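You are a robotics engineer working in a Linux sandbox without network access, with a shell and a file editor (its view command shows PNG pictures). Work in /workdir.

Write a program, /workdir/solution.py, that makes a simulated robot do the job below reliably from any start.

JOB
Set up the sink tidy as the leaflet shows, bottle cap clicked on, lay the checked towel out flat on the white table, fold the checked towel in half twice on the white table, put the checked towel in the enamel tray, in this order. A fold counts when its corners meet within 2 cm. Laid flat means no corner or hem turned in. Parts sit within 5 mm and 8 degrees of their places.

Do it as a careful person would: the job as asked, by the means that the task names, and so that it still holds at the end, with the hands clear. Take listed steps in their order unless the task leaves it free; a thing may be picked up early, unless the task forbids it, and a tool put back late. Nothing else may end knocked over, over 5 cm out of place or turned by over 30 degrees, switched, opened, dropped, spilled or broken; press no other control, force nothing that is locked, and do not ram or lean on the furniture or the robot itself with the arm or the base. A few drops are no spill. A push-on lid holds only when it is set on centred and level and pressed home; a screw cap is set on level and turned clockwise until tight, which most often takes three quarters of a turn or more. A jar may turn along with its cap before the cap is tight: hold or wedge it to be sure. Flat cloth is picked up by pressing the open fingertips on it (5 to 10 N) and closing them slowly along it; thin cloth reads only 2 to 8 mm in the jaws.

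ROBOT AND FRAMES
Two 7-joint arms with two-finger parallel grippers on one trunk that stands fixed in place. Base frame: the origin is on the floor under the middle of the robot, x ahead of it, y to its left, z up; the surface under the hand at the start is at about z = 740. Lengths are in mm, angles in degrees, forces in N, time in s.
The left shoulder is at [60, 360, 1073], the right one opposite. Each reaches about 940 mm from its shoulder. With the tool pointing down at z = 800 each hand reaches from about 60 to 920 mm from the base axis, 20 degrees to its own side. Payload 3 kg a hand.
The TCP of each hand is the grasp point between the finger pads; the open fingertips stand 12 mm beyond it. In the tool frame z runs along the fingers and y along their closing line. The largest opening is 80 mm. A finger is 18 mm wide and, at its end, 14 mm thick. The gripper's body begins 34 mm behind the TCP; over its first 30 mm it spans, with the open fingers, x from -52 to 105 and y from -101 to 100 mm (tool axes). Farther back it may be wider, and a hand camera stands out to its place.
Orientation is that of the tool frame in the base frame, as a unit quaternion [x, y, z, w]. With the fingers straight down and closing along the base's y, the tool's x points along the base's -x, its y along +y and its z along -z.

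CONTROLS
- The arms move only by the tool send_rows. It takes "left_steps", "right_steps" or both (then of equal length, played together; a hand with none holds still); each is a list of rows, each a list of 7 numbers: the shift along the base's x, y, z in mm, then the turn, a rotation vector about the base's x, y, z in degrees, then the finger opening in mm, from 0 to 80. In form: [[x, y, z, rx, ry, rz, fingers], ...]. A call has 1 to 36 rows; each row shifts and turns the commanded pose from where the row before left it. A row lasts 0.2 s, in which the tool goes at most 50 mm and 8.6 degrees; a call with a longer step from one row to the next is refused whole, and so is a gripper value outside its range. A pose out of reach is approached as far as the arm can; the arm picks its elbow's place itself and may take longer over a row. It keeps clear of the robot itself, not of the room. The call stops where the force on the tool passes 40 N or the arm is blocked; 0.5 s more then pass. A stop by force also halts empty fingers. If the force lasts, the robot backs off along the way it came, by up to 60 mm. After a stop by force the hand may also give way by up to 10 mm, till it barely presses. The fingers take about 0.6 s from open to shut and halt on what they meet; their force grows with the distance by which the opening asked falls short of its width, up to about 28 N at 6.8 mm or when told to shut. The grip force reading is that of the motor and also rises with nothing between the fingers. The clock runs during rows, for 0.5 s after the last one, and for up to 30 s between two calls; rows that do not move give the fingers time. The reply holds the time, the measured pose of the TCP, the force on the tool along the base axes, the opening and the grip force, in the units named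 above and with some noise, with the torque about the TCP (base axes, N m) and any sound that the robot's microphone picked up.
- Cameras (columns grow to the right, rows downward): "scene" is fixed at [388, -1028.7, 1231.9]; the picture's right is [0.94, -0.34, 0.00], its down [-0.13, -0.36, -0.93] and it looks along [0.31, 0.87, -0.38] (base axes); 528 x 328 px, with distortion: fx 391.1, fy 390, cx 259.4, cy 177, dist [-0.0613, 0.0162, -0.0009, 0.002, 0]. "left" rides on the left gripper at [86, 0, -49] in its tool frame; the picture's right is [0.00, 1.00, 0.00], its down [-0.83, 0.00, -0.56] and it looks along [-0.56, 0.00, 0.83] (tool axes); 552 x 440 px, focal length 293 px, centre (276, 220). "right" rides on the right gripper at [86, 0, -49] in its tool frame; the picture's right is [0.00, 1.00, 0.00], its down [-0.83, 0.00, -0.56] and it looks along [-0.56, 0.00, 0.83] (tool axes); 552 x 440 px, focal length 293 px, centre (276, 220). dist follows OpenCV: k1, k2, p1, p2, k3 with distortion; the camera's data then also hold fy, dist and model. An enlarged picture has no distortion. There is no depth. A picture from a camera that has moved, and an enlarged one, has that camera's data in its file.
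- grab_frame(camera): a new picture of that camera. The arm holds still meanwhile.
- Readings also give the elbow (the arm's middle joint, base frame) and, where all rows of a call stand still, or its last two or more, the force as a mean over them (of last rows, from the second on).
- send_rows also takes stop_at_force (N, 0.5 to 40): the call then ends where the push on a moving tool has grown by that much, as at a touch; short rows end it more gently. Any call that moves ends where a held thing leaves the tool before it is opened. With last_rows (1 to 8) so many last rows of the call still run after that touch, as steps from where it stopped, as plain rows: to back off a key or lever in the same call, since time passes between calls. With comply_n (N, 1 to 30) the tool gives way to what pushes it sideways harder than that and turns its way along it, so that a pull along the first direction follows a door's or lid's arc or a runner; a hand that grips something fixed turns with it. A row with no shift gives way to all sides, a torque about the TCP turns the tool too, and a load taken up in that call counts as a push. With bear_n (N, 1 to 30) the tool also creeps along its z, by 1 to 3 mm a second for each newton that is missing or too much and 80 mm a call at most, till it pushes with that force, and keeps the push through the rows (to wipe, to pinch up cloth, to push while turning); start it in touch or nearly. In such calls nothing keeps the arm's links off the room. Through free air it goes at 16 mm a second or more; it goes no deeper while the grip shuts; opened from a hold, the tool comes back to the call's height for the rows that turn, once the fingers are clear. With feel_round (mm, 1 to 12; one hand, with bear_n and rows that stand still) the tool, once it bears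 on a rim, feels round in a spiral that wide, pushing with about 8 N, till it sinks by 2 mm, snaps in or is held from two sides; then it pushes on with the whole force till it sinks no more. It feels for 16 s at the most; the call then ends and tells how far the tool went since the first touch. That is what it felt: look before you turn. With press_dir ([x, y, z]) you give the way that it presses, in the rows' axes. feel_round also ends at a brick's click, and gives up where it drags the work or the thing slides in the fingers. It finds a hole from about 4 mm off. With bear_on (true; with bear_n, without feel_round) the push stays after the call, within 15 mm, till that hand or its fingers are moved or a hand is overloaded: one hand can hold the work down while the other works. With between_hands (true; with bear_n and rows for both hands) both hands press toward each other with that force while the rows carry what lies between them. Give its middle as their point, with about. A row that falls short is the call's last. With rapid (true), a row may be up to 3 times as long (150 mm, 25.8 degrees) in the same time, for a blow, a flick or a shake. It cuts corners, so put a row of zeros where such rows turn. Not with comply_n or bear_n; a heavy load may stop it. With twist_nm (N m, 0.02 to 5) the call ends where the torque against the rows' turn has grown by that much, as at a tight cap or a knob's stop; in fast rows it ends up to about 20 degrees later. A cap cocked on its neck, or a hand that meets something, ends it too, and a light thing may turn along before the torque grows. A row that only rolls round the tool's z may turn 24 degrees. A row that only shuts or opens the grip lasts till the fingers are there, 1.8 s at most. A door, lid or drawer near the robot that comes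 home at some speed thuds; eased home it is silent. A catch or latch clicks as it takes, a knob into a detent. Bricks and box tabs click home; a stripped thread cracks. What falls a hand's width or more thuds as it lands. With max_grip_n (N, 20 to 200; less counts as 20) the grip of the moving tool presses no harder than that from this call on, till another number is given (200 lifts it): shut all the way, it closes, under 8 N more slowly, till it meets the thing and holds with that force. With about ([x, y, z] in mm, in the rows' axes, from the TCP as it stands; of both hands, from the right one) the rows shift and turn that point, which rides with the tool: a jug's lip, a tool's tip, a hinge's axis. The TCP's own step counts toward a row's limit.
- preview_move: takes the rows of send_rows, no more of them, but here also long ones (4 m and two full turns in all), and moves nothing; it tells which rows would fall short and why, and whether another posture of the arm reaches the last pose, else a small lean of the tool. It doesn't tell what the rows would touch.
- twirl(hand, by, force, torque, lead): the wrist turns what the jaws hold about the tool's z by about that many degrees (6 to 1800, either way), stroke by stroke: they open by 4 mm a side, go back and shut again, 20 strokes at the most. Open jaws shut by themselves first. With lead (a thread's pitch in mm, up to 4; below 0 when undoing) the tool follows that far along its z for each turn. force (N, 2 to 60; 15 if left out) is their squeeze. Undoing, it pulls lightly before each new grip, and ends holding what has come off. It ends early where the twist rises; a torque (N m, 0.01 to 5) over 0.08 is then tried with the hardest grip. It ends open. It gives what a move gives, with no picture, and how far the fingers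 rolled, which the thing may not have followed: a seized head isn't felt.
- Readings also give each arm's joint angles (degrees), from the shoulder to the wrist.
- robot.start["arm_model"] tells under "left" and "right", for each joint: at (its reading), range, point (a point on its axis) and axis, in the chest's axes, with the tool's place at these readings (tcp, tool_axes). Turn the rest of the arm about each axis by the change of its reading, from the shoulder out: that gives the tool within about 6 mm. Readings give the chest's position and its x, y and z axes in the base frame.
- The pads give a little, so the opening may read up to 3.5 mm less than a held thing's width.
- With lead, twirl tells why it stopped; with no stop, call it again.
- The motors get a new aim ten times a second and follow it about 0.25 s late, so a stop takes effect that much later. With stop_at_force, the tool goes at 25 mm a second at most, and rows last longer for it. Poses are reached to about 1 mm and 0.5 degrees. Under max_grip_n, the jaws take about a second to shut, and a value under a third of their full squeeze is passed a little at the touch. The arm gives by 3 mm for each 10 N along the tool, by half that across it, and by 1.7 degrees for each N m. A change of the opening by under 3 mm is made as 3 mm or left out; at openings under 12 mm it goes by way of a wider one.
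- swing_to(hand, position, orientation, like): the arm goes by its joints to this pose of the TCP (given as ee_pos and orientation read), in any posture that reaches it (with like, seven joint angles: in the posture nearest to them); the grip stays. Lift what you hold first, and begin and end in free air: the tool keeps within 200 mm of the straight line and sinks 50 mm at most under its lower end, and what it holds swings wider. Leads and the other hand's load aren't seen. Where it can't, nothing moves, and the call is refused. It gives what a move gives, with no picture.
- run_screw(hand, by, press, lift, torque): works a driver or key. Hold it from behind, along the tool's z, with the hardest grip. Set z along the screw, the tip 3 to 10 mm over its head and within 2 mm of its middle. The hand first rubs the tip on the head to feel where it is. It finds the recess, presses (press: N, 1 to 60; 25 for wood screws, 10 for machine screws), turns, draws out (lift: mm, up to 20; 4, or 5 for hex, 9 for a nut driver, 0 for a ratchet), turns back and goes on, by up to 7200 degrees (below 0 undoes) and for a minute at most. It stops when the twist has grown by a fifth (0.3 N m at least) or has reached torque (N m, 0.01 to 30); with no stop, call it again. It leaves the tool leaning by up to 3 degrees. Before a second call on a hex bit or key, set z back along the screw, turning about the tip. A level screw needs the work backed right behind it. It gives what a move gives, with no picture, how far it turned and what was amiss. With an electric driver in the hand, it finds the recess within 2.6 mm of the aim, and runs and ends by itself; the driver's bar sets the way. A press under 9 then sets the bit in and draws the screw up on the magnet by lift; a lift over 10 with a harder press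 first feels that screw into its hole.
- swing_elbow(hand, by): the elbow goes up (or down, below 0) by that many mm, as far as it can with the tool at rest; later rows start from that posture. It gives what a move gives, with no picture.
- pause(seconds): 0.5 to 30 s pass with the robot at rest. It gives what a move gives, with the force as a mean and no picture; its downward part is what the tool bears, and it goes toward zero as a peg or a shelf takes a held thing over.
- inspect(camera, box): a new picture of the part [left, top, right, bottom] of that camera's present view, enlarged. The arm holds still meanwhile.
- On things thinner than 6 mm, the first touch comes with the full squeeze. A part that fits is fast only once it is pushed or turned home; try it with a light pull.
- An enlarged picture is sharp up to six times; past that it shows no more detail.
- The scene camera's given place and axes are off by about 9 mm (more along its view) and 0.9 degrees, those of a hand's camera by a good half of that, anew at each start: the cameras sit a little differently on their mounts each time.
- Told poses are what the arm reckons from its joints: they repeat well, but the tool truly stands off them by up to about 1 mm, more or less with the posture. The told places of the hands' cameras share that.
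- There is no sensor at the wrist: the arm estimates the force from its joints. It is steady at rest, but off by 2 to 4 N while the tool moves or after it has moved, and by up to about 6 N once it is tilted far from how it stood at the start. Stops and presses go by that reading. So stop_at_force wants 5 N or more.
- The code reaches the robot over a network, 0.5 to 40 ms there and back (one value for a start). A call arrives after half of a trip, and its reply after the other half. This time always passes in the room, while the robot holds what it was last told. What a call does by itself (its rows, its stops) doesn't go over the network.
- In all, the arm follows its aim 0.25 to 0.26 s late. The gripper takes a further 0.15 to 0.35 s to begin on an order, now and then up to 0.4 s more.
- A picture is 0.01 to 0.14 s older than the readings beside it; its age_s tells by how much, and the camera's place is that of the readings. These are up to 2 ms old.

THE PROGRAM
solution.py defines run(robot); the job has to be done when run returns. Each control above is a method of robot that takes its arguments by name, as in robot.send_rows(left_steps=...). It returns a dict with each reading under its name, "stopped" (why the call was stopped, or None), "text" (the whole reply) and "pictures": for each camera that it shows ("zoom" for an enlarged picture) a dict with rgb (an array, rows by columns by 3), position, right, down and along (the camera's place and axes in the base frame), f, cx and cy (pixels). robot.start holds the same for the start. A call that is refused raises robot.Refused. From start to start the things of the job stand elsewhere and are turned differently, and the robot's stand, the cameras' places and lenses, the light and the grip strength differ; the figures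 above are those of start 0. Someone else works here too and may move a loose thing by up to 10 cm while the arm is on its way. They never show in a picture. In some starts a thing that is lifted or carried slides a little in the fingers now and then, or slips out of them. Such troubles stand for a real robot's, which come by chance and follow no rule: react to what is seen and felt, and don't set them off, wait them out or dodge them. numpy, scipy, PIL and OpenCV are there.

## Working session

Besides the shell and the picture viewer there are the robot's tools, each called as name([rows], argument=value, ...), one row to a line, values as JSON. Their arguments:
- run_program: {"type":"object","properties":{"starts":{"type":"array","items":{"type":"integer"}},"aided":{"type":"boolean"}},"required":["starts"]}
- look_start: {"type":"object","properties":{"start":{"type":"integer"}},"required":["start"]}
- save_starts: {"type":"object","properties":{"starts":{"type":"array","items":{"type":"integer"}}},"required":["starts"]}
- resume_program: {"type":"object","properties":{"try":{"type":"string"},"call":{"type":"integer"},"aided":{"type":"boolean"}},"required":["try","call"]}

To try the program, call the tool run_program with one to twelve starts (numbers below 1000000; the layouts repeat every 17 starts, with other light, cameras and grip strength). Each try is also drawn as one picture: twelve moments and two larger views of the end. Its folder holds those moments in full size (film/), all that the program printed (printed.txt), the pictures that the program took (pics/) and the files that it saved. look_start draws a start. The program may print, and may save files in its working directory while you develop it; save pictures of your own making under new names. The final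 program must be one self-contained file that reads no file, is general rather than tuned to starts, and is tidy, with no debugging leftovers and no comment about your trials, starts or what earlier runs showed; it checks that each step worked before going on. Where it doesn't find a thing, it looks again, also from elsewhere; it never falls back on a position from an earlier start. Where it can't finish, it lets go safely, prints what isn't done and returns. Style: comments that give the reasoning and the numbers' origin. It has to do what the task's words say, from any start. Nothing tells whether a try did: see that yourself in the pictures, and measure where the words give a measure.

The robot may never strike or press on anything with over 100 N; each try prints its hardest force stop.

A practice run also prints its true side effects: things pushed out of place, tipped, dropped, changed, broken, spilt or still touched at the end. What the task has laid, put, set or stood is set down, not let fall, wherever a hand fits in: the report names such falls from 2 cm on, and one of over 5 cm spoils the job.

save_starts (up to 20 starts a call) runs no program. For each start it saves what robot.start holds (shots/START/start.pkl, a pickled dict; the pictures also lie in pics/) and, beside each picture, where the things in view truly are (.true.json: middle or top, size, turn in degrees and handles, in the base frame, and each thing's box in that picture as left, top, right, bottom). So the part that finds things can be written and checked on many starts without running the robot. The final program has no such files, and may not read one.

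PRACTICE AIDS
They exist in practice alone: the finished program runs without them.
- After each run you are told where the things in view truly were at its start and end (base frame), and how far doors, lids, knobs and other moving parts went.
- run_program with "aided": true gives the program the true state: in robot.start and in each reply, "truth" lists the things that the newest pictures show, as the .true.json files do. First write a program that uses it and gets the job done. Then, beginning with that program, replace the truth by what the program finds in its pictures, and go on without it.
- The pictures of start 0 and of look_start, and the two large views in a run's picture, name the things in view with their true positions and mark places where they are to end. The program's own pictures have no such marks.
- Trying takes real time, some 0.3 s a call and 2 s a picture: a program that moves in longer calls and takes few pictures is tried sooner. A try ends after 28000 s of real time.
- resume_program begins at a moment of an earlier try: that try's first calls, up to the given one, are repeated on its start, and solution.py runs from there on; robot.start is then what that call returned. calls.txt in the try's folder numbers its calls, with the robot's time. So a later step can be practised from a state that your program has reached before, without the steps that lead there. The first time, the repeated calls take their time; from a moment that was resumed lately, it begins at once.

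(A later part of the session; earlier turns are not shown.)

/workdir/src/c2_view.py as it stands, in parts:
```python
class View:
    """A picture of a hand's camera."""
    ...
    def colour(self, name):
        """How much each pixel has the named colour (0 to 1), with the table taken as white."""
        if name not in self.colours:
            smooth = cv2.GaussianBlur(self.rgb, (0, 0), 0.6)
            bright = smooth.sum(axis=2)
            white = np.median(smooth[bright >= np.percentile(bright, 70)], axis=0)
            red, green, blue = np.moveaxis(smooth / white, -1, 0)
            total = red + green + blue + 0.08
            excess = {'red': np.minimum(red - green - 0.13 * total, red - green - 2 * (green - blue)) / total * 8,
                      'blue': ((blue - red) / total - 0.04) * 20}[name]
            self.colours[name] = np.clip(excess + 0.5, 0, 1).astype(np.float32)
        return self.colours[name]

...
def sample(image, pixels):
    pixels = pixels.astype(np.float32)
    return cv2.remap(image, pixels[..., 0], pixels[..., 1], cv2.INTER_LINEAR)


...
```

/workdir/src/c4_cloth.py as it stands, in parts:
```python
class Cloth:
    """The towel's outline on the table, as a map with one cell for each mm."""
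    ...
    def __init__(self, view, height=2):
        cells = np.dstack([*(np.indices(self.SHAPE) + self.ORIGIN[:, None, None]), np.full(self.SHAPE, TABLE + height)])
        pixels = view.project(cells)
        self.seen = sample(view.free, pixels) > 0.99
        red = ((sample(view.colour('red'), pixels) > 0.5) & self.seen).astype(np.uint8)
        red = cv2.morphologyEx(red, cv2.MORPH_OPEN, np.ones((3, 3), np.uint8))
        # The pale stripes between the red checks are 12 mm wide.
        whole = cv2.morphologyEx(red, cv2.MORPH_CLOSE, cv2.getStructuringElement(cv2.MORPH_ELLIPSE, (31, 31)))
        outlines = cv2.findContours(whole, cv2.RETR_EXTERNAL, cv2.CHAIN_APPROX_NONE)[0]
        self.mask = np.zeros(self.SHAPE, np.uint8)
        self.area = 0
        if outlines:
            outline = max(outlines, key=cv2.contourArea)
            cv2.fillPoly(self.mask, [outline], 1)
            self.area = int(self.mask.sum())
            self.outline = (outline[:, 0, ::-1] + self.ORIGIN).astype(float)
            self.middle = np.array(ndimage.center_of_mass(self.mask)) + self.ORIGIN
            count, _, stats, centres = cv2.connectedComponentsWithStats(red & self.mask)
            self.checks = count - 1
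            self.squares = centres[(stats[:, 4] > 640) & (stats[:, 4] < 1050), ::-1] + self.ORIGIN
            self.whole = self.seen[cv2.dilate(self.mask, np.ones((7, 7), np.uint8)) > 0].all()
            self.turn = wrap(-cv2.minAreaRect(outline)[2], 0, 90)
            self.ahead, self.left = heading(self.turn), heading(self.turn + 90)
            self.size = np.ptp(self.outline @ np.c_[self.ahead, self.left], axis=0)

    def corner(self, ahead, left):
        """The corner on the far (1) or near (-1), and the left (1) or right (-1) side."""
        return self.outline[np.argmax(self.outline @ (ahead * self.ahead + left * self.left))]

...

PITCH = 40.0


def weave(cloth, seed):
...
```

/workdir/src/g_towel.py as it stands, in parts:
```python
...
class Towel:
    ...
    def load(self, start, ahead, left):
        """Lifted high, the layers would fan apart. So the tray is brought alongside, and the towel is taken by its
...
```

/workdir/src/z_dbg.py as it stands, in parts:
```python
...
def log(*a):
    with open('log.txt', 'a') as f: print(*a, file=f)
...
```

View /workdir/tmp/a.png

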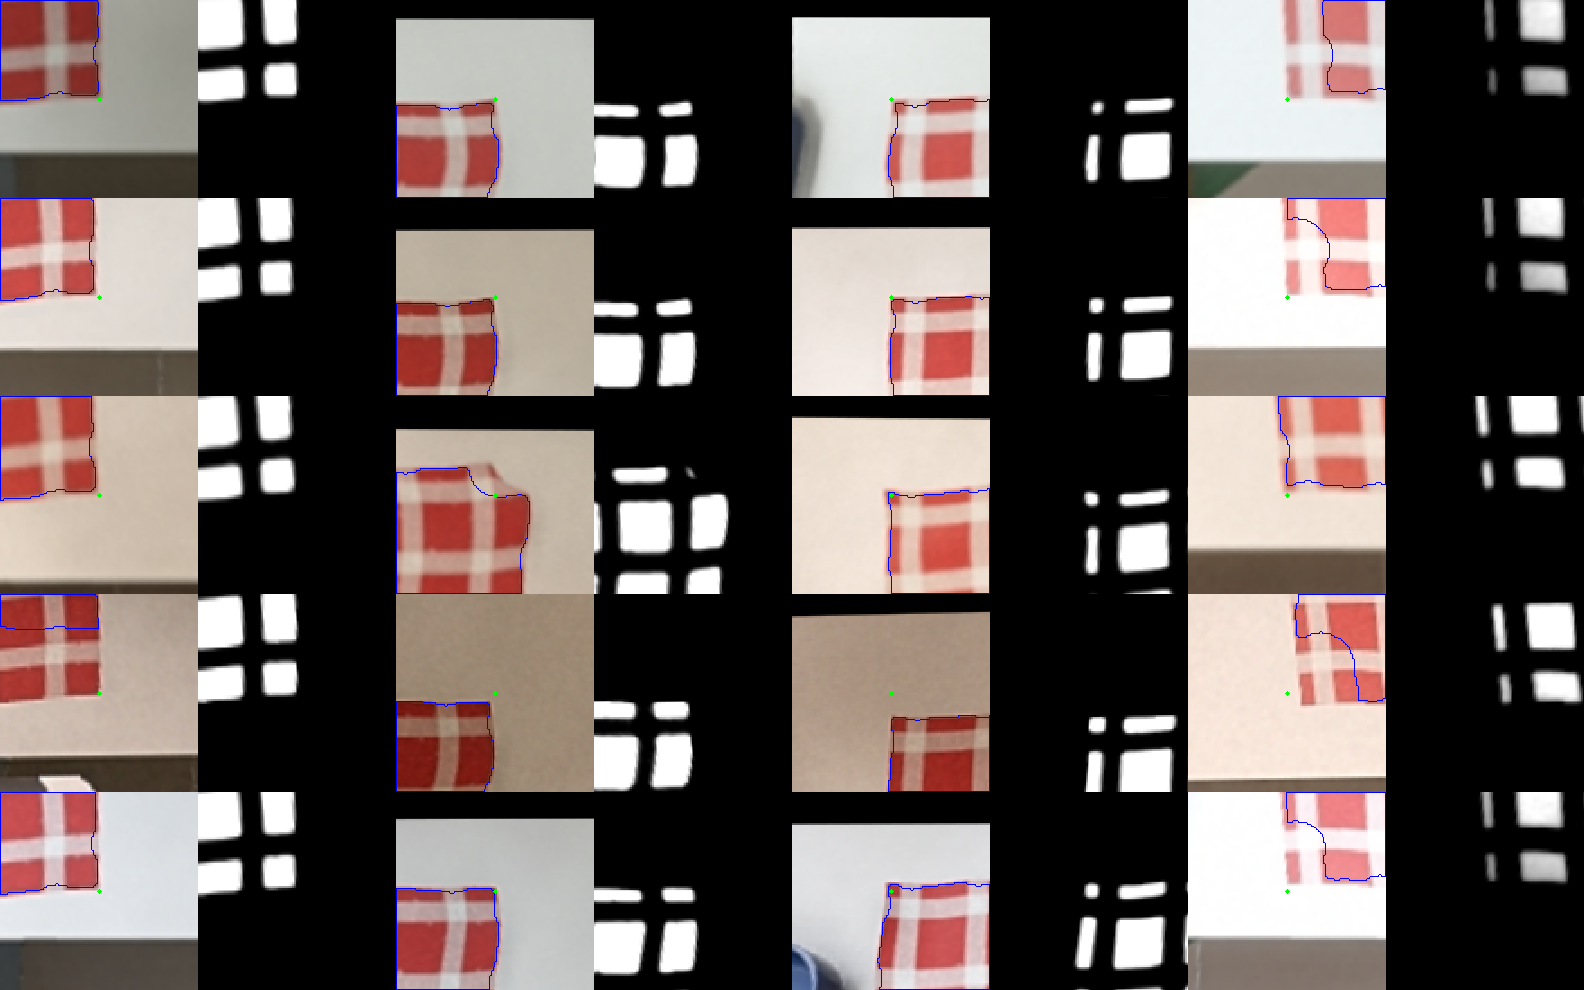

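```bash
cd /workdir && cat src/a_head.py src/d_plan.py src/e_room.py; sed -n 8,20p dev/u1.py | cut -c1-220
```

```text
import cv2
import numpy as np
from scipy import ndimage
from scipy.optimize import least_squares
from scipy.spatial.transform import Rotation

TABLE = 740.0
HANDS = ('left', 'right')
SHOULDER = {'left': np.array([60.0, 360.0]), 'right': np.array([60.0, -360.0])}
SHOULDER_HEIGHT = 1073.0
FINGERS_DOWN = Rotation.from_quat([0, 1, 0, 0])
CAMERA_AT = np.array([86.0, 0.0, -49.0])
CAMERA_AXES = np.array([[0, 1, 0], [-0.8255, 0, -0.5644], [-0.5644, 0, 0.8255]]).T  # right, down, along


class GiveUp(Exception):
    """A step could not be done."""


def heading(degrees):
    return np.array([np.cos(np.radians(degrees)), np.sin(np.radians(degrees))])


def bearing(vector):
    return np.degrees(np.arctan2(vector[1], vector[0]))


def wrap(angle, middle=0.0, period=360.0):
    """The angle, changed by whole periods to lie nearest to middle."""
    return (angle - middle + period / 2) % period - period / 2 + middle


def unit(vector):
    return vector / np.linalg.norm(vector)


def pose(xy, z, yaw, pitch=0.0, roll=0.0):
    return np.array([xy[0], xy[1], z, yaw, pitch, roll], float)


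def at_height(at, z):
    return np.r_[at[:2], z, at[3:]]


def attitude(at):
    return Rotation.from_euler('ZYX', at[3:], degrees=True) * FINGERS_DOWN


def hand_points(opening):
    """Points on the lower side of the fingers, the body, the camera and the wrist, in the tool frame."""
    half = opening / 2
    return np.vstack([
        grid([-9, 0, 9], [-half - 14, -half, half, half + 14], [12]),
        grid([-10, 10], [-half - 26, half + 26], [-14]),
        grid(np.linspace(-42, 36, 7), np.linspace(-101, 101, 17), [-34]),
        grid([-52, 36], np.linspace(-104, 104, 9), [-64, -110]),
        grid(np.linspace(48, 105, 6), [-20, 0, 20], [-34, -64]),
        *[np.c_[62 * circle(12), np.full(12, z)] for z in (-150, -200, -250)]])


def clearance(poses, points, things):
    """The least distance of tool-frame points from the things, for each of the poses."""
    poses = np.atleast_2d(poses)
    turned = (Rotation.from_euler('ZYX', poses[:, 3:], degrees=True) * FINGERS_DOWN).as_matrix()
    placed = np.einsum('nij,pj->npi', turned, points) + poses[:, None, :3]
    return np.min([distance_to(name, place, placed).min(axis=1) for name, place in things.items()]
                  + [np.full(len(poses), np.inf)], axis=0)


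def in_reach(hand, at, spare=0):
    """The elbow must be neither stretched nor folded up, and the last joint off its stops."""
    return 250 < np.linalg.norm(wrist_of(hand, at)) < 698 - spare and abs(at[3] - middle_yaw(hand, at)) < 160


def leaned(hand, at):
    """The pose, with the fingers tipped toward or away from the shoulder as far as reaching it takes."""
    turn = heading(bearing(at[:2] - SHOULDER[hand]) - at[3])
    for lean in sorted(range(-40, 41, 4), key=abs):
        tipped = at + np.r_[0, 0, 0, 0, -lean * turn[0], lean * turn[1]]
        if in_reach(hand, tipped):
            return tipped
    return at


def viewpoint(hand, target, distance, yaw, pitches, things):
    """A pose whose camera has the target in the middle of the part of its picture that is above the fingers."""
    sight = CAMERA_AT + distance * CAMERA_AXES @ unit(np.array([0, -0.22, 1]))
    for pitch in pitches:
        at = pose((0, 0), 0, yaw, pitch)
        at[:3] = target - attitude(at).apply(sight)
        if in_reach(hand, at, 20) and clearance(at, hand_points(80), things)[0] > 18:
            return at
    return None
class Room:
    """What is known of the table and the things on it, and ways that keep clear of them."""

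    def __init__(self, robot):
        self.rig = Rig(robot)
        self.mount = {hand: np.zeros(6) for hand in HANDS}
        self.things = {}
        self.front = None  # x of the table's front edge
        self.park = {'left': pose((440, 620), 1020, -45), 'right': pose((480, -380), 1060, 45)}

    def others(self, *names):
        return {name: place for name, place in self.things.items() if name not in names}

    def look(self, hand, tag=''):
        picture = self.rig.call('grab_frame', camera=hand)['pictures'][hand]
        keep(self.rig, picture, tag)  #D
        return View(picture, self.rig.width(hand), self.mount[hand])

    def way(self, hand, goal, held=None, load=None):
        """The corners of the lowest way to the goal that clears the things: up, across and down."""
        start = self.rig.aim[hand]
        points = hand_points(max(self.rig.grip[hand], 40))
        points, margin = (points, 20) if held is None else (np.vstack([points, load]), 6)
        for level in np.arange(max(min(start[2], goal[2]), 830), 1200, 15):
            ends = [at if at[2] >= level else leaned(hand, at_height(at, level)) for at in (start, goal)]
            if clearance(np.linspace(*ends, 14)[1:-1], points, self.others(held)).min() > margin:
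                break
        return [*ends, goal]

    def travel(self, goals):
        """Takes empty hands to their goals. Where the arms hinder each other or the joints wind up, each goes alone."""
        rig = self.rig
        ways = {hand: self.way(hand, goal) for hand, goal in goals.items()}
        if rig.move(*[{hand: ways[hand][k] for hand in goals} for k in range(3)]):
            for hand, goal in [*goals.items()] * 2:
                rig.unwind(hand)
                if np.abs(rig.aim[hand] - goal).max() > 3 and rig.move(*[{hand: at} for at in self.way(hand, goal)]):
                    if min(rig.aim[hand][2], goal[2]) > 1000:  # a swing may sag by 50 mm
                        rig.swing(hand, goal)
        for hand in goals:
            if rig.aim[hand][2] > 850:
                rig.unwind(hand)
        return all(np.abs(rig.aim[hand] - goal).max() < 12 for hand, goal in goals.items())
    if abs(c[-1][3] - rig.aim[hand][3]) < abs(c[0][3] - rig.aim[hand][3]): idx = idx[::-1]
    rig.grip[hand] = 80; views = []
    for i in idx: room.travel({hand: c[i]}); views.append(room.look(hand, tag))
    return views
def begin(robot):
    room = Room(robot); rig = room.rig; truth(rig); far = []
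    for l, r in ((pose((560, 360), 1120, 0, 20), pose((520, -340), 1150, 0, 20)), (pose((660, 260), 1100, 0, 12), pose((680, -340), 1130, 0, 12))):
        rig.move({'left': l, 'right': r}); far.append(room.look('right', 'survey')); room.look('left', 'survey')
    room.things = {k: v.copy() for k, v in W.items()}; room.front = TRUTH['white table']['top'][0] - 365
    views = orbit(room, 'right', W['tidy'][:3] + [0, 0, 32], 240, 4, 'tidy_orbit')
    room.travel({'right': pose((600, -300), 1150, 150, 20)}); far.append(room.look('right', 'survey'))
    fit('tidy', W['tidy'], views + far, room.others('tidy'), (0, 1, 3), (16, 9, 4, 2.5, 2, 2), room.mount['right']); log('mount', room.mount['right'].round(2))
    return room, TIDYX.index(int(W['tidy'][0]))
```

```bash
cd /workdir && grep -E "tray |rim|STOP" runs/046_start1/log.txt | head -5; grep -E "  tray |rim" runs/046_start{0,4,10,14}/log.txt | cut -c1-150; sed -n 1,14p runs/046_start1/calls.txt | cut -c1-150; cat src/c1_shapes.py
```

```text
   rim 2.7
   STOP stopped in row 4 (left hand): the force on the tool passed its limit at 40 N (the readings [[674.0, 420.0, 768.0, 12.0, 0.0, -0.0]]
   tray [650.0, 533.0, 740.0, -78.0, 0.0, 0.0] [650.0, 731.0, 740.0, -78.0, 0.0, 0.0]
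   STOP stopped in row 3 (left hand): the force on the tool passed its limit at 48 N (the readings [[585.0, 450.0, 780.0, -8.0, -1.0, -3.0]]
   STOP stopped in row 11 (left hand): the force on the tool passed its limit at 41 N (the reading [[586.0, 452.0, 779.0, -8.0, -1.0, -3.0]]
runs/046_start0/log.txt:   rim 3.0
runs/046_start0/log.txt:   tray [579.0, 710.0, 740.0, -73.0, 0.0, 0.0] [580.0, 712.0, 740.0, -73.0, 0.0, 0.0]
runs/046_start0/log.txt:   rim 3.0
runs/046_start0/log.txt:   tray [481.0, 525.0, 740.0, -3.0, 0.0, 0.0] [481.0, 526.0, 740.0, -3.0, 0.0, 0.0]
runs/046_start4/log.txt:   rim 2.8
runs/046_start4/log.txt:   tray [621.0, 607.0, 740.0, -92.0, 0.0, 0.0] [621.0, 606.0, 740.0, -92.0, 0.0, 0.0]
runs/046_start4/log.txt:   rim 0.0
runs/046_start4/log.txt:   tray [634.0, 471.0, 740.0, -85.0, 0.0, 0.0] [536.0, 373.0, 740.0, -1.0, 0.0, 0.0]
runs/046_start10/log.txt:   rim 2.9
runs/046_start10/log.txt:   tray [691.0, 661.0, 740.0, -78.0, 0.0, 0.0] [690.0, 661.0, 740.0, -78.0, 0.0, 0.0]
runs/046_start10/log.txt:   rim 0.0
runs/046_start10/log.txt:   tray [666.0, 515.0, 740.0, -53.0, 0.0, 0.0] [631.0, 374.0, 740.0, -6.0, 0.0, 0.0]
runs/046_start14/log.txt:   rim 2.9
runs/046_start14/log.txt:   tray [628.0, 579.0, 740.0, -83.0, 0.0, 0.0] [629.0, 579.0, 740.0, -83.0, 0.0, 0.0]
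runs/046_start14/log.txt:   rim 0.0
runs/046_start14/log.txt:   tray [635.0, 597.0, 740.0, -87.0, 0.0, 0.0] [515.0, 318.0, 740.0, -2.0, 0.0, 0.0]
1 1.6 s send_rows
2 1.7 s grab_frame
3 1.7 s grab_frame
4 3.4 s send_rows
5 3.4 s grab_frame
6 3.4 s grab_frame
7 5.6 s send_rows
8 9.3 s send_rows
9 9.3 s grab_frame
10 13.5 s send_rows
11 13.5 s grab_frame
12 17.6 s send_rows
13 17.7 s grab_frame
14 23.9 s send_rows
# A thing's place is (x, y, z of its foot, yaw, pitch, roll). Round things are given by their outline
# (radius, height) from the foot up, the others by length, width and height.
PROFILES = {
    'cup': [(26.8, 0), (26.8, 66)],
    'brush': [(19.5, 0), (20, 16), (21, 34), (18, 37), (9, 46), (9, 72), (14.7, 84), (14.5, 95), (11, 100), (4, 101)],
    'bottle': [(26.3, 0), (26.5, 83.5), (10.7, 100), (10.7, 114)],
    'cap': [(14.4, 0), (14.6, 13), (13, 17), (4.5, 19), (4.5, 27)]}
BLOCKS = {'tidy': (156, 110, 32), 'sponge': (84, 22.4, 57.4), 'tray': (232, 316, 26)}
HOLES, HOLE_RADIUS = ((-39, -16), (39, -16)), 28.0
CUP_BORE = 25.7
SLOT, SLOT_SIZE = (0, 36), (88, 25.5)
LEAFLET_LEAN = 0.5  # mm back for each mm up


def axes_of(place):
    return Rotation.from_euler('ZYX', place[3:], degrees=True).as_matrix()


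def to_base(place, points):
    return points @ axes_of(place).T + place[:3]


def to_own(place, points):
    return (points - place[:3]) @ axes_of(place)


def grid(xs, ys, zs):
    return np.array(np.meshgrid(xs, ys, zs)).reshape(3, -1).T


def circle(count):
    return heading(np.arange(count) * 360 / count).T


def distance_to(name, place, points):
    """Signed distances of points from a thing."""
    x, y, up = np.moveaxis(to_own(place, points), -1, 0)
    if name in PROFILES:
        outline = np.array(PROFILES[name], float)
        chain = np.vstack([[0, 0], outline, [0, outline[-1, 1]]])
        out = np.hypot(x, y)
        gaps = []
        for (r, h), (dr, dh) in zip(chain, np.diff(chain, axis=0)):
            share = np.clip(((out - r) * dr + (up - h) * dh) / (dr * dr + dh * dh), 0, 1)
            gaps.append(np.hypot(out - r - share * dr, up - h - share * dh))
        inside = out < np.interp(up, outline[:, 1], outline[:, 0], left=0, right=0)
        return np.min(gaps, axis=0) * np.where(inside, -1, 1)
    if name == 'leaflet':  # its place is the middle of its lower edge; an A3 sheet
        beyond = np.array([np.abs(x) - 210, (LEAFLET_LEAN * up - y) * 0.9, up - 265])
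    else:
        length, width, top = BLOCKS[name]
        beyond = np.array([np.abs(x) - length / 2, np.abs(y) - width / 2, np.abs(up - top / 2) - top / 2])
    return np.linalg.norm(np.maximum(beyond, 0), axis=0) + np.minimum(beyond.max(axis=0), 0)


def line_edge(start, end, margin):
    """Rows of (point, direction) along a straight edge, its ends left out."""
    start, end = np.array(start, float), np.array(end, float)
    length = np.linalg.norm(end - start)
    way = (end - start) / length
    return [np.r_[start + s * way, way] for s in np.arange(margin, length - margin + 0.1, max(3, length / 40))]


def ring_edge(middle, radius, height, directions):
    return [np.r_[middle + radius * d, height, -d[1], d[0], 0] for d in directions]


def frame_edges(middle, size, height):
    corners = [np.r_[np.add(middle, np.multiply(size, sign) / 2), height]
               for sign in ((-1, -1), (1, -1), (1, 1), (-1, 1))]
    return [row for k in range(4) for row in line_edge(corners[k - 1], corners[k], 4)]


def block_outline(size, eye, margin):
    """The edges of a box between a face that the eye sees and one that it does not."""
    middle, half = np.array([0, 0, size[2] / 2]), np.array(size) / 2
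    rows = []
    for along, a, b in ((0, 1, 2), (1, 2, 0), (2, 0, 1)):
        for sign_a, sign_b in ((-1, -1), (-1, 1), (1, -1), (1, 1)):
            if (sign_a * (eye - middle)[a] > half[a]) != (sign_b * (eye - middle)[b] > half[b]):
                ends = np.tile(half, (2, 1))
                ends[:, [a, b]] *= sign_a, sign_b
                ends[0, along] *= -1
                rows += line_edge(*(ends + middle), margin)
    return rows


def round_outline(profile, eye):
    """Where the lines of sight graze a turned thing: on its flanks, and on the rings where flanks meet."""
    outline = np.array(profile, float)
    steps = np.diff(outline, axis=0)
    normals = np.vstack([[0, -1], [unit(np.array([dh, -dr])) for dr, dh in steps], [0, 1]])
    rows = []
    for start, step, (out, up) in zip(outline, steps, normals[1:]):
        count = int(np.ceil(np.linalg.norm(step) / 4))
        for radius, height in start + np.outer((np.arange(count) + 0.5) / count, step):
            cosine = (radius - up * (eye[2] - height) / out) / max(np.hypot(*eye[:2]), 1e-6)
            for side in (-1, 1) if abs(cosine) < 1 else ():
                d = heading(bearing(eye) + side * np.degrees(np.arccos(cosine)))
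                rows.append(np.r_[radius * d, height, unit(np.r_[step[0] * d, step[1]])])
    for k, (radius, height) in enumerate(outline):
        around = circle(int(radius * 2.2))
        seen = [out * (around @ eye[:2] - radius) + up * (eye[2] - height) > 0 for out, up in normals[k:k + 2]]
        if normals[k + 1, 1] > normals[k, 1]:
            rows += ring_edge(np.zeros(2), radius, height, around[seen[0] != seen[1]])
    return rows


def edges_of(name, eye):
    """Rows of (point, direction), in the thing's frame, of the edges that show from the eye."""
    if name == 'tidy':
        length, width, top = BLOCKS[name]
        rows = frame_edges((0, 0), (length, width), top) + frame_edges(SLOT, SLOT_SIZE, top)
        rows += [row for hole in HOLES for row in ring_edge(np.array(hole), HOLE_RADIUS, top, circle(48))]
    elif name in BLOCKS:
        rows = block_outline(BLOCKS[name], eye, 25 if name == 'tray' else 5)
    else:
        rows = round_outline(PROFILES[name], eye)
    if name == 'cup':  # the rim's inner edge shows far better than its outer one
        top = PROFILES[name][-1][1]
        rows = [row for row in rows if row[2] < top] + ring_edge(np.zeros(2), CUP_BORE, top, circle(60))
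    return np.array(rows)
```

```bash
cd /workdir && python - <<'E'
import cv2, glob, numpy as np, pickle
ims=[]
for s in (1,0,4,10,2,3,6,12,15):
    fs=sorted(glob.glob(f'runs/046_start{s}/*tray_orbit.pkl')) or sorted(glob.glob(f'runs/017_start{s}/*tray_orbit.pkl')+glob.glob(f'runs/019_start{s}/*tray_orbit.pkl'))
    if not fs: continue
    im=pickle.load(open(fs[len(fs)//2],'rb'))['pic']['rgb'][...,::-1].copy(); cv2.putText(im,str(s),(5,25),0,0.9,(0,255,255),2); ims.append(cv2.resize(im,None,fx=.9,fy=.9))
while len(ims)%3: ims.append(ims[0]*0)
cv2.imwrite('tmp/a.png',np.vstack([np.hstack(ims[i:i+3]) for i in range(0,len(ims),3)]))
E
```

```text
(no output)
```

View /workdir/tmp/a.png

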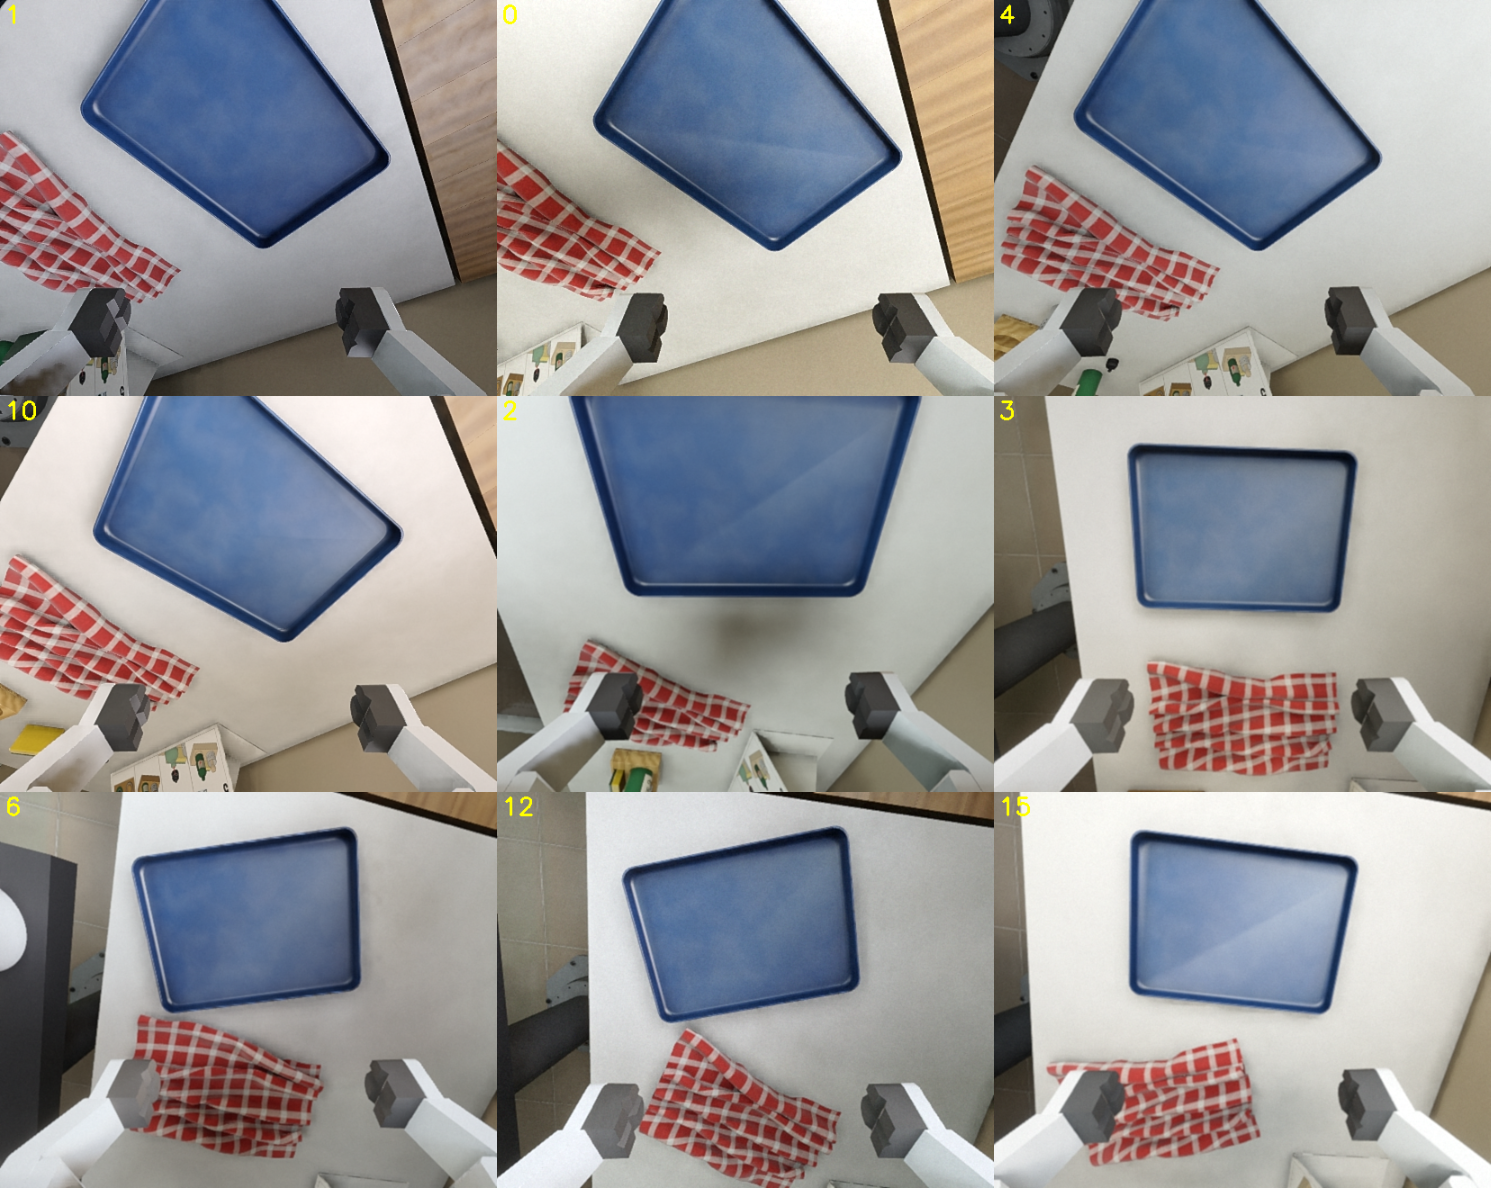

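```bash
cd /workdir && python - <<'E'
import re
def sub(f, a, b):
    s = open(f).read(); assert s.count(a) == 1, (f, a, s.count(a)); open(f, 'w').write(s.replace(a, b))
def between(f, a, b, new):
    s = open(f).read(); i = s.index(a); j = s.index(b, i) if b else len(s); open(f, 'w').write(s[:i] + new + s[j:])
between('src/c2_view.py', "            excess = {'red'", "            self.colours[name] = np.clip", """            excess = {'red': np.minimum(red - green, 2 * (red - green - 2 * (green - blue))) / total,
                      'blue': (blue - red) / total}[name]
""")
sub('src/c2_view.py', "np.clip(excess + 0.5, 0, 1).astype(np.float32)", "excess.astype(np.float32)")
sub('src/c2_view.py', "How much each pixel has the named colour (0 to 1), with the table taken as white.", "By what share of its light each pixel has the named colour, with the table taken as white.")
between('src/c4_cloth.py', "        red = ((sample", "        outlines =", """        redness = sample(view.colour('red'), pixels) * self.seen
        # Glare pales the red, so the checks are told from the stripes by the deepest red around them.
        red = (redness > np.maximum(0.05, 0.5 * cv2.dilate(redness, np.ones((41, 41), np.uint8)).clip(0, 0.4)))
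        red = cv2.morphologyEx(red.astype(np.uint8), cv2.MORPH_OPEN, np.ones((3, 3), np.uint8))
        # The pale stripes between the red checks are 12 mm wide.
        whole = cv2.morphologyEx(red | (redness > 0.12), cv2.MORPH_CLOSE, np.ones((19, 19), np.uint8))
""")
between('src/c4_cloth.py', "\n\nPITCH = 40.0", None, "")
E
cat > dev/cl2.py <<'E'
import sys, glob, pickle, re
exec(open('dev/lib.py').read())
for f in sorted(glob.glob(sys.argv[1])):
    t = open(f.rsplit('/',1)[0] + '/log.txt').read(); m = np.array(re.search(r'mount \[(.*?)\]', t).group(1).split(), float)
    d = pickle.load(open(f, 'rb')); v = View(d['pic'], 80, m); c = Cloth(v)
    t = [t for t in d['truth'] if t['name'] == 'checked towel'][0]; own = np.array(t['own_corners'])[:, :2]
    C = np.array([c.corner(*s) for s in ((-1, -1), (1, -1), (1, 1), (-1, 1))]); S = lambda C: np.linalg.norm(C - np.roll(C, -1, 0), axis=1)
    print(f[5:24], int(c.whole), c.area, len(c.squares), S(C).round().astype(int), S(own).round().astype(int), np.linalg.norm(C - own, axis=1).round().astype(int), t['top_z'])
E
python dev/cl2.py 'runs/04[56]_*/*smooth.pkl'; python dev/cl.py 'runs/046_start8/*smooth.pkl' 'runs/046_start11/*smooth.pkl'  'runs/046_start16/*smooth.pkl'
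```

```text
045_start0/015_smoo 1 182499 96 [351 514 350 508] [355 518 353 511] [2 5 4 1] 746.0
045_start1/018_smoo 0 166562 89 [362 516 359 399] [356 514 353 513] [56  2  4 58] 744.0
045_start1/019_smoo 1 181326 96 [351 512 349 509] [356 514 353 513] [5 6 3 1] 744.0
045_start10/018_smo 0 155008 80 [374 517 318 375] [353 514 353 513] [114   1   3  44] 746.0
045_start10/019_smo 0 158507 85 [367 519 358 367] [353 514 353 513] [83  0  5 63] 746.0
045_start10/020_smo 1 181270 96 [350 514 348 510] [353 514 353 513] [2 1 1 4] 746.0
045_start10/022_smo 0 151837 79 [375 519 357 320] [354 514 353 512] [127   1   4  65] 746.0
045_start10/023_smo 0 157598 82 [369 519 343 384] [354 514 353 512] [91  0  5 39] 746.0
045_start10/024_smo 1 181180 96 [350 515 350 507] [354 514 353 512] [4 2 0 4] 746.0
045_start11/016_smo 1 181794 96 [349 513 349 508] [354 516 354 513] [4 4 2 3] 745.0
045_start13/015_smo 1 180335 95 [336 506 348 511] [332 510 352 514] [2 5 4 6] 755.0
045_start13/017_smo 1 179433 96 [337 505 348 509] [333 508 351 512] [2 4 3 5] 755.0
045_start13/020_smo 1 180673 96 [340 506 348 512] [335 506 351 514] [2 5 3 5] 756.0
045_start15/018_smo 1 182188 96 [350 515 350 508] [353 515 353 512] [3 3 0 3] 745.0
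045_start16/016_smo 1 167170 80 [349 498 308 511] [353 499 308 517] [3 1 2 4] 766.0
045_start16/018_smo 1 173701 88 [349 514 327 514] [353 512 327 518] [3 1 3 3] 767.0
045_start16/021_smo 1 181155 96 [350 517 348 509] [355 517 351 514] [4 2 2 3] 745.0
045_start2/016_smoo 1 182753 96 [351 517 351 512] [354 515 353 514] [2 3 1 2] 746.0
045_start3/018_smoo 1 181270 91 [349 513 349 509] [354 515 353 514] [6 3 0 4] 745.0
045_start6/018_smoo 1 182785 96 [353 515 349 509] [355 516 353 512] [1 2 3 4] 745.0
045_start8/019_smoo 0 125691 50 [390 370 338 325] [354 383 348 516] [193   2  17   2] 771.0
045_start8/020_smoo 0 131924 55 [378 380 334 363] [354 383 348 516] [153   2  12   3] 771.0
045_start8/021_smoo 0 138996 57 [371 370 331 410] [354 383 348 516] [110   2  17   9] 771.0
045_start8/023_smoo 1 178953 95 [349 508 350 510] [352 507 352 513] [2 3 1 3] 747.0
045_start9/015_smoo 1 182060 96 [351 515 349 508] [355 516 353 512] [2 3 3 2] 745.0
046_start0/013_smoo 1 180521 96 [350 511 346 505] [354 516 352 512] [4 4 4 4] 746.0
046_start1/017_smoo 1 155448 74 [350 487 284 453] [354 430 243 425] [ 4  4 75 33] 777.0
046_start10/016_smo 1 180857 96 [349 513 348 508] [355 516 354 514] [4 4 3 4] 744.0
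046_start11/014_smo 1 181762 95 [333 520 349 510] [339 500 353 513] [ 4 18  2  4] 746.0
046_start13/016_smo 0 172630 93 [311 510 346 472] [353 516 354 511] [35  8 14 40] 745.0
046_start13/017_smo 0 174927 95 [317 510 316 503] [353 516 354 511] [29  8 13 26] 745.0
046_start13/018_smo 0 175688 93 [330 511 345 482] [353 516 354 511] [16  7 13 29] 745.0
046_start14/016_smo 1 181480 96 [351 513 348 508] [354 517 353 513] [4 2 2 5] 745.0
046_start16/014_smo 1 181453 96 [351 513 350 509] [353 512 353 514] [4 0 3 6] 750.0
046_start4/013_smoo 1 181014 96 [351 513 347 507] [355 517 354 512] [2 2 5 5] 743.0
046_start5/014_smoo 1 181361 96 [349 513 348 509] [354 517 354 514] [3 4 4 4] 744.0
046_start7/015_smoo 1 182028 90 [349 518 347 509] [353 517 353 513] [3 1 1 6] 746.0
046_start8/014_smoo 1 180891 93 [351 512 345 510] [356 516 352 513] [2 3 4 4] 745.0
046_start9/013_smoo 1 181202 96 [350 516 347 507] [355 517 352 511] [4 2 0 5] 746.0
```

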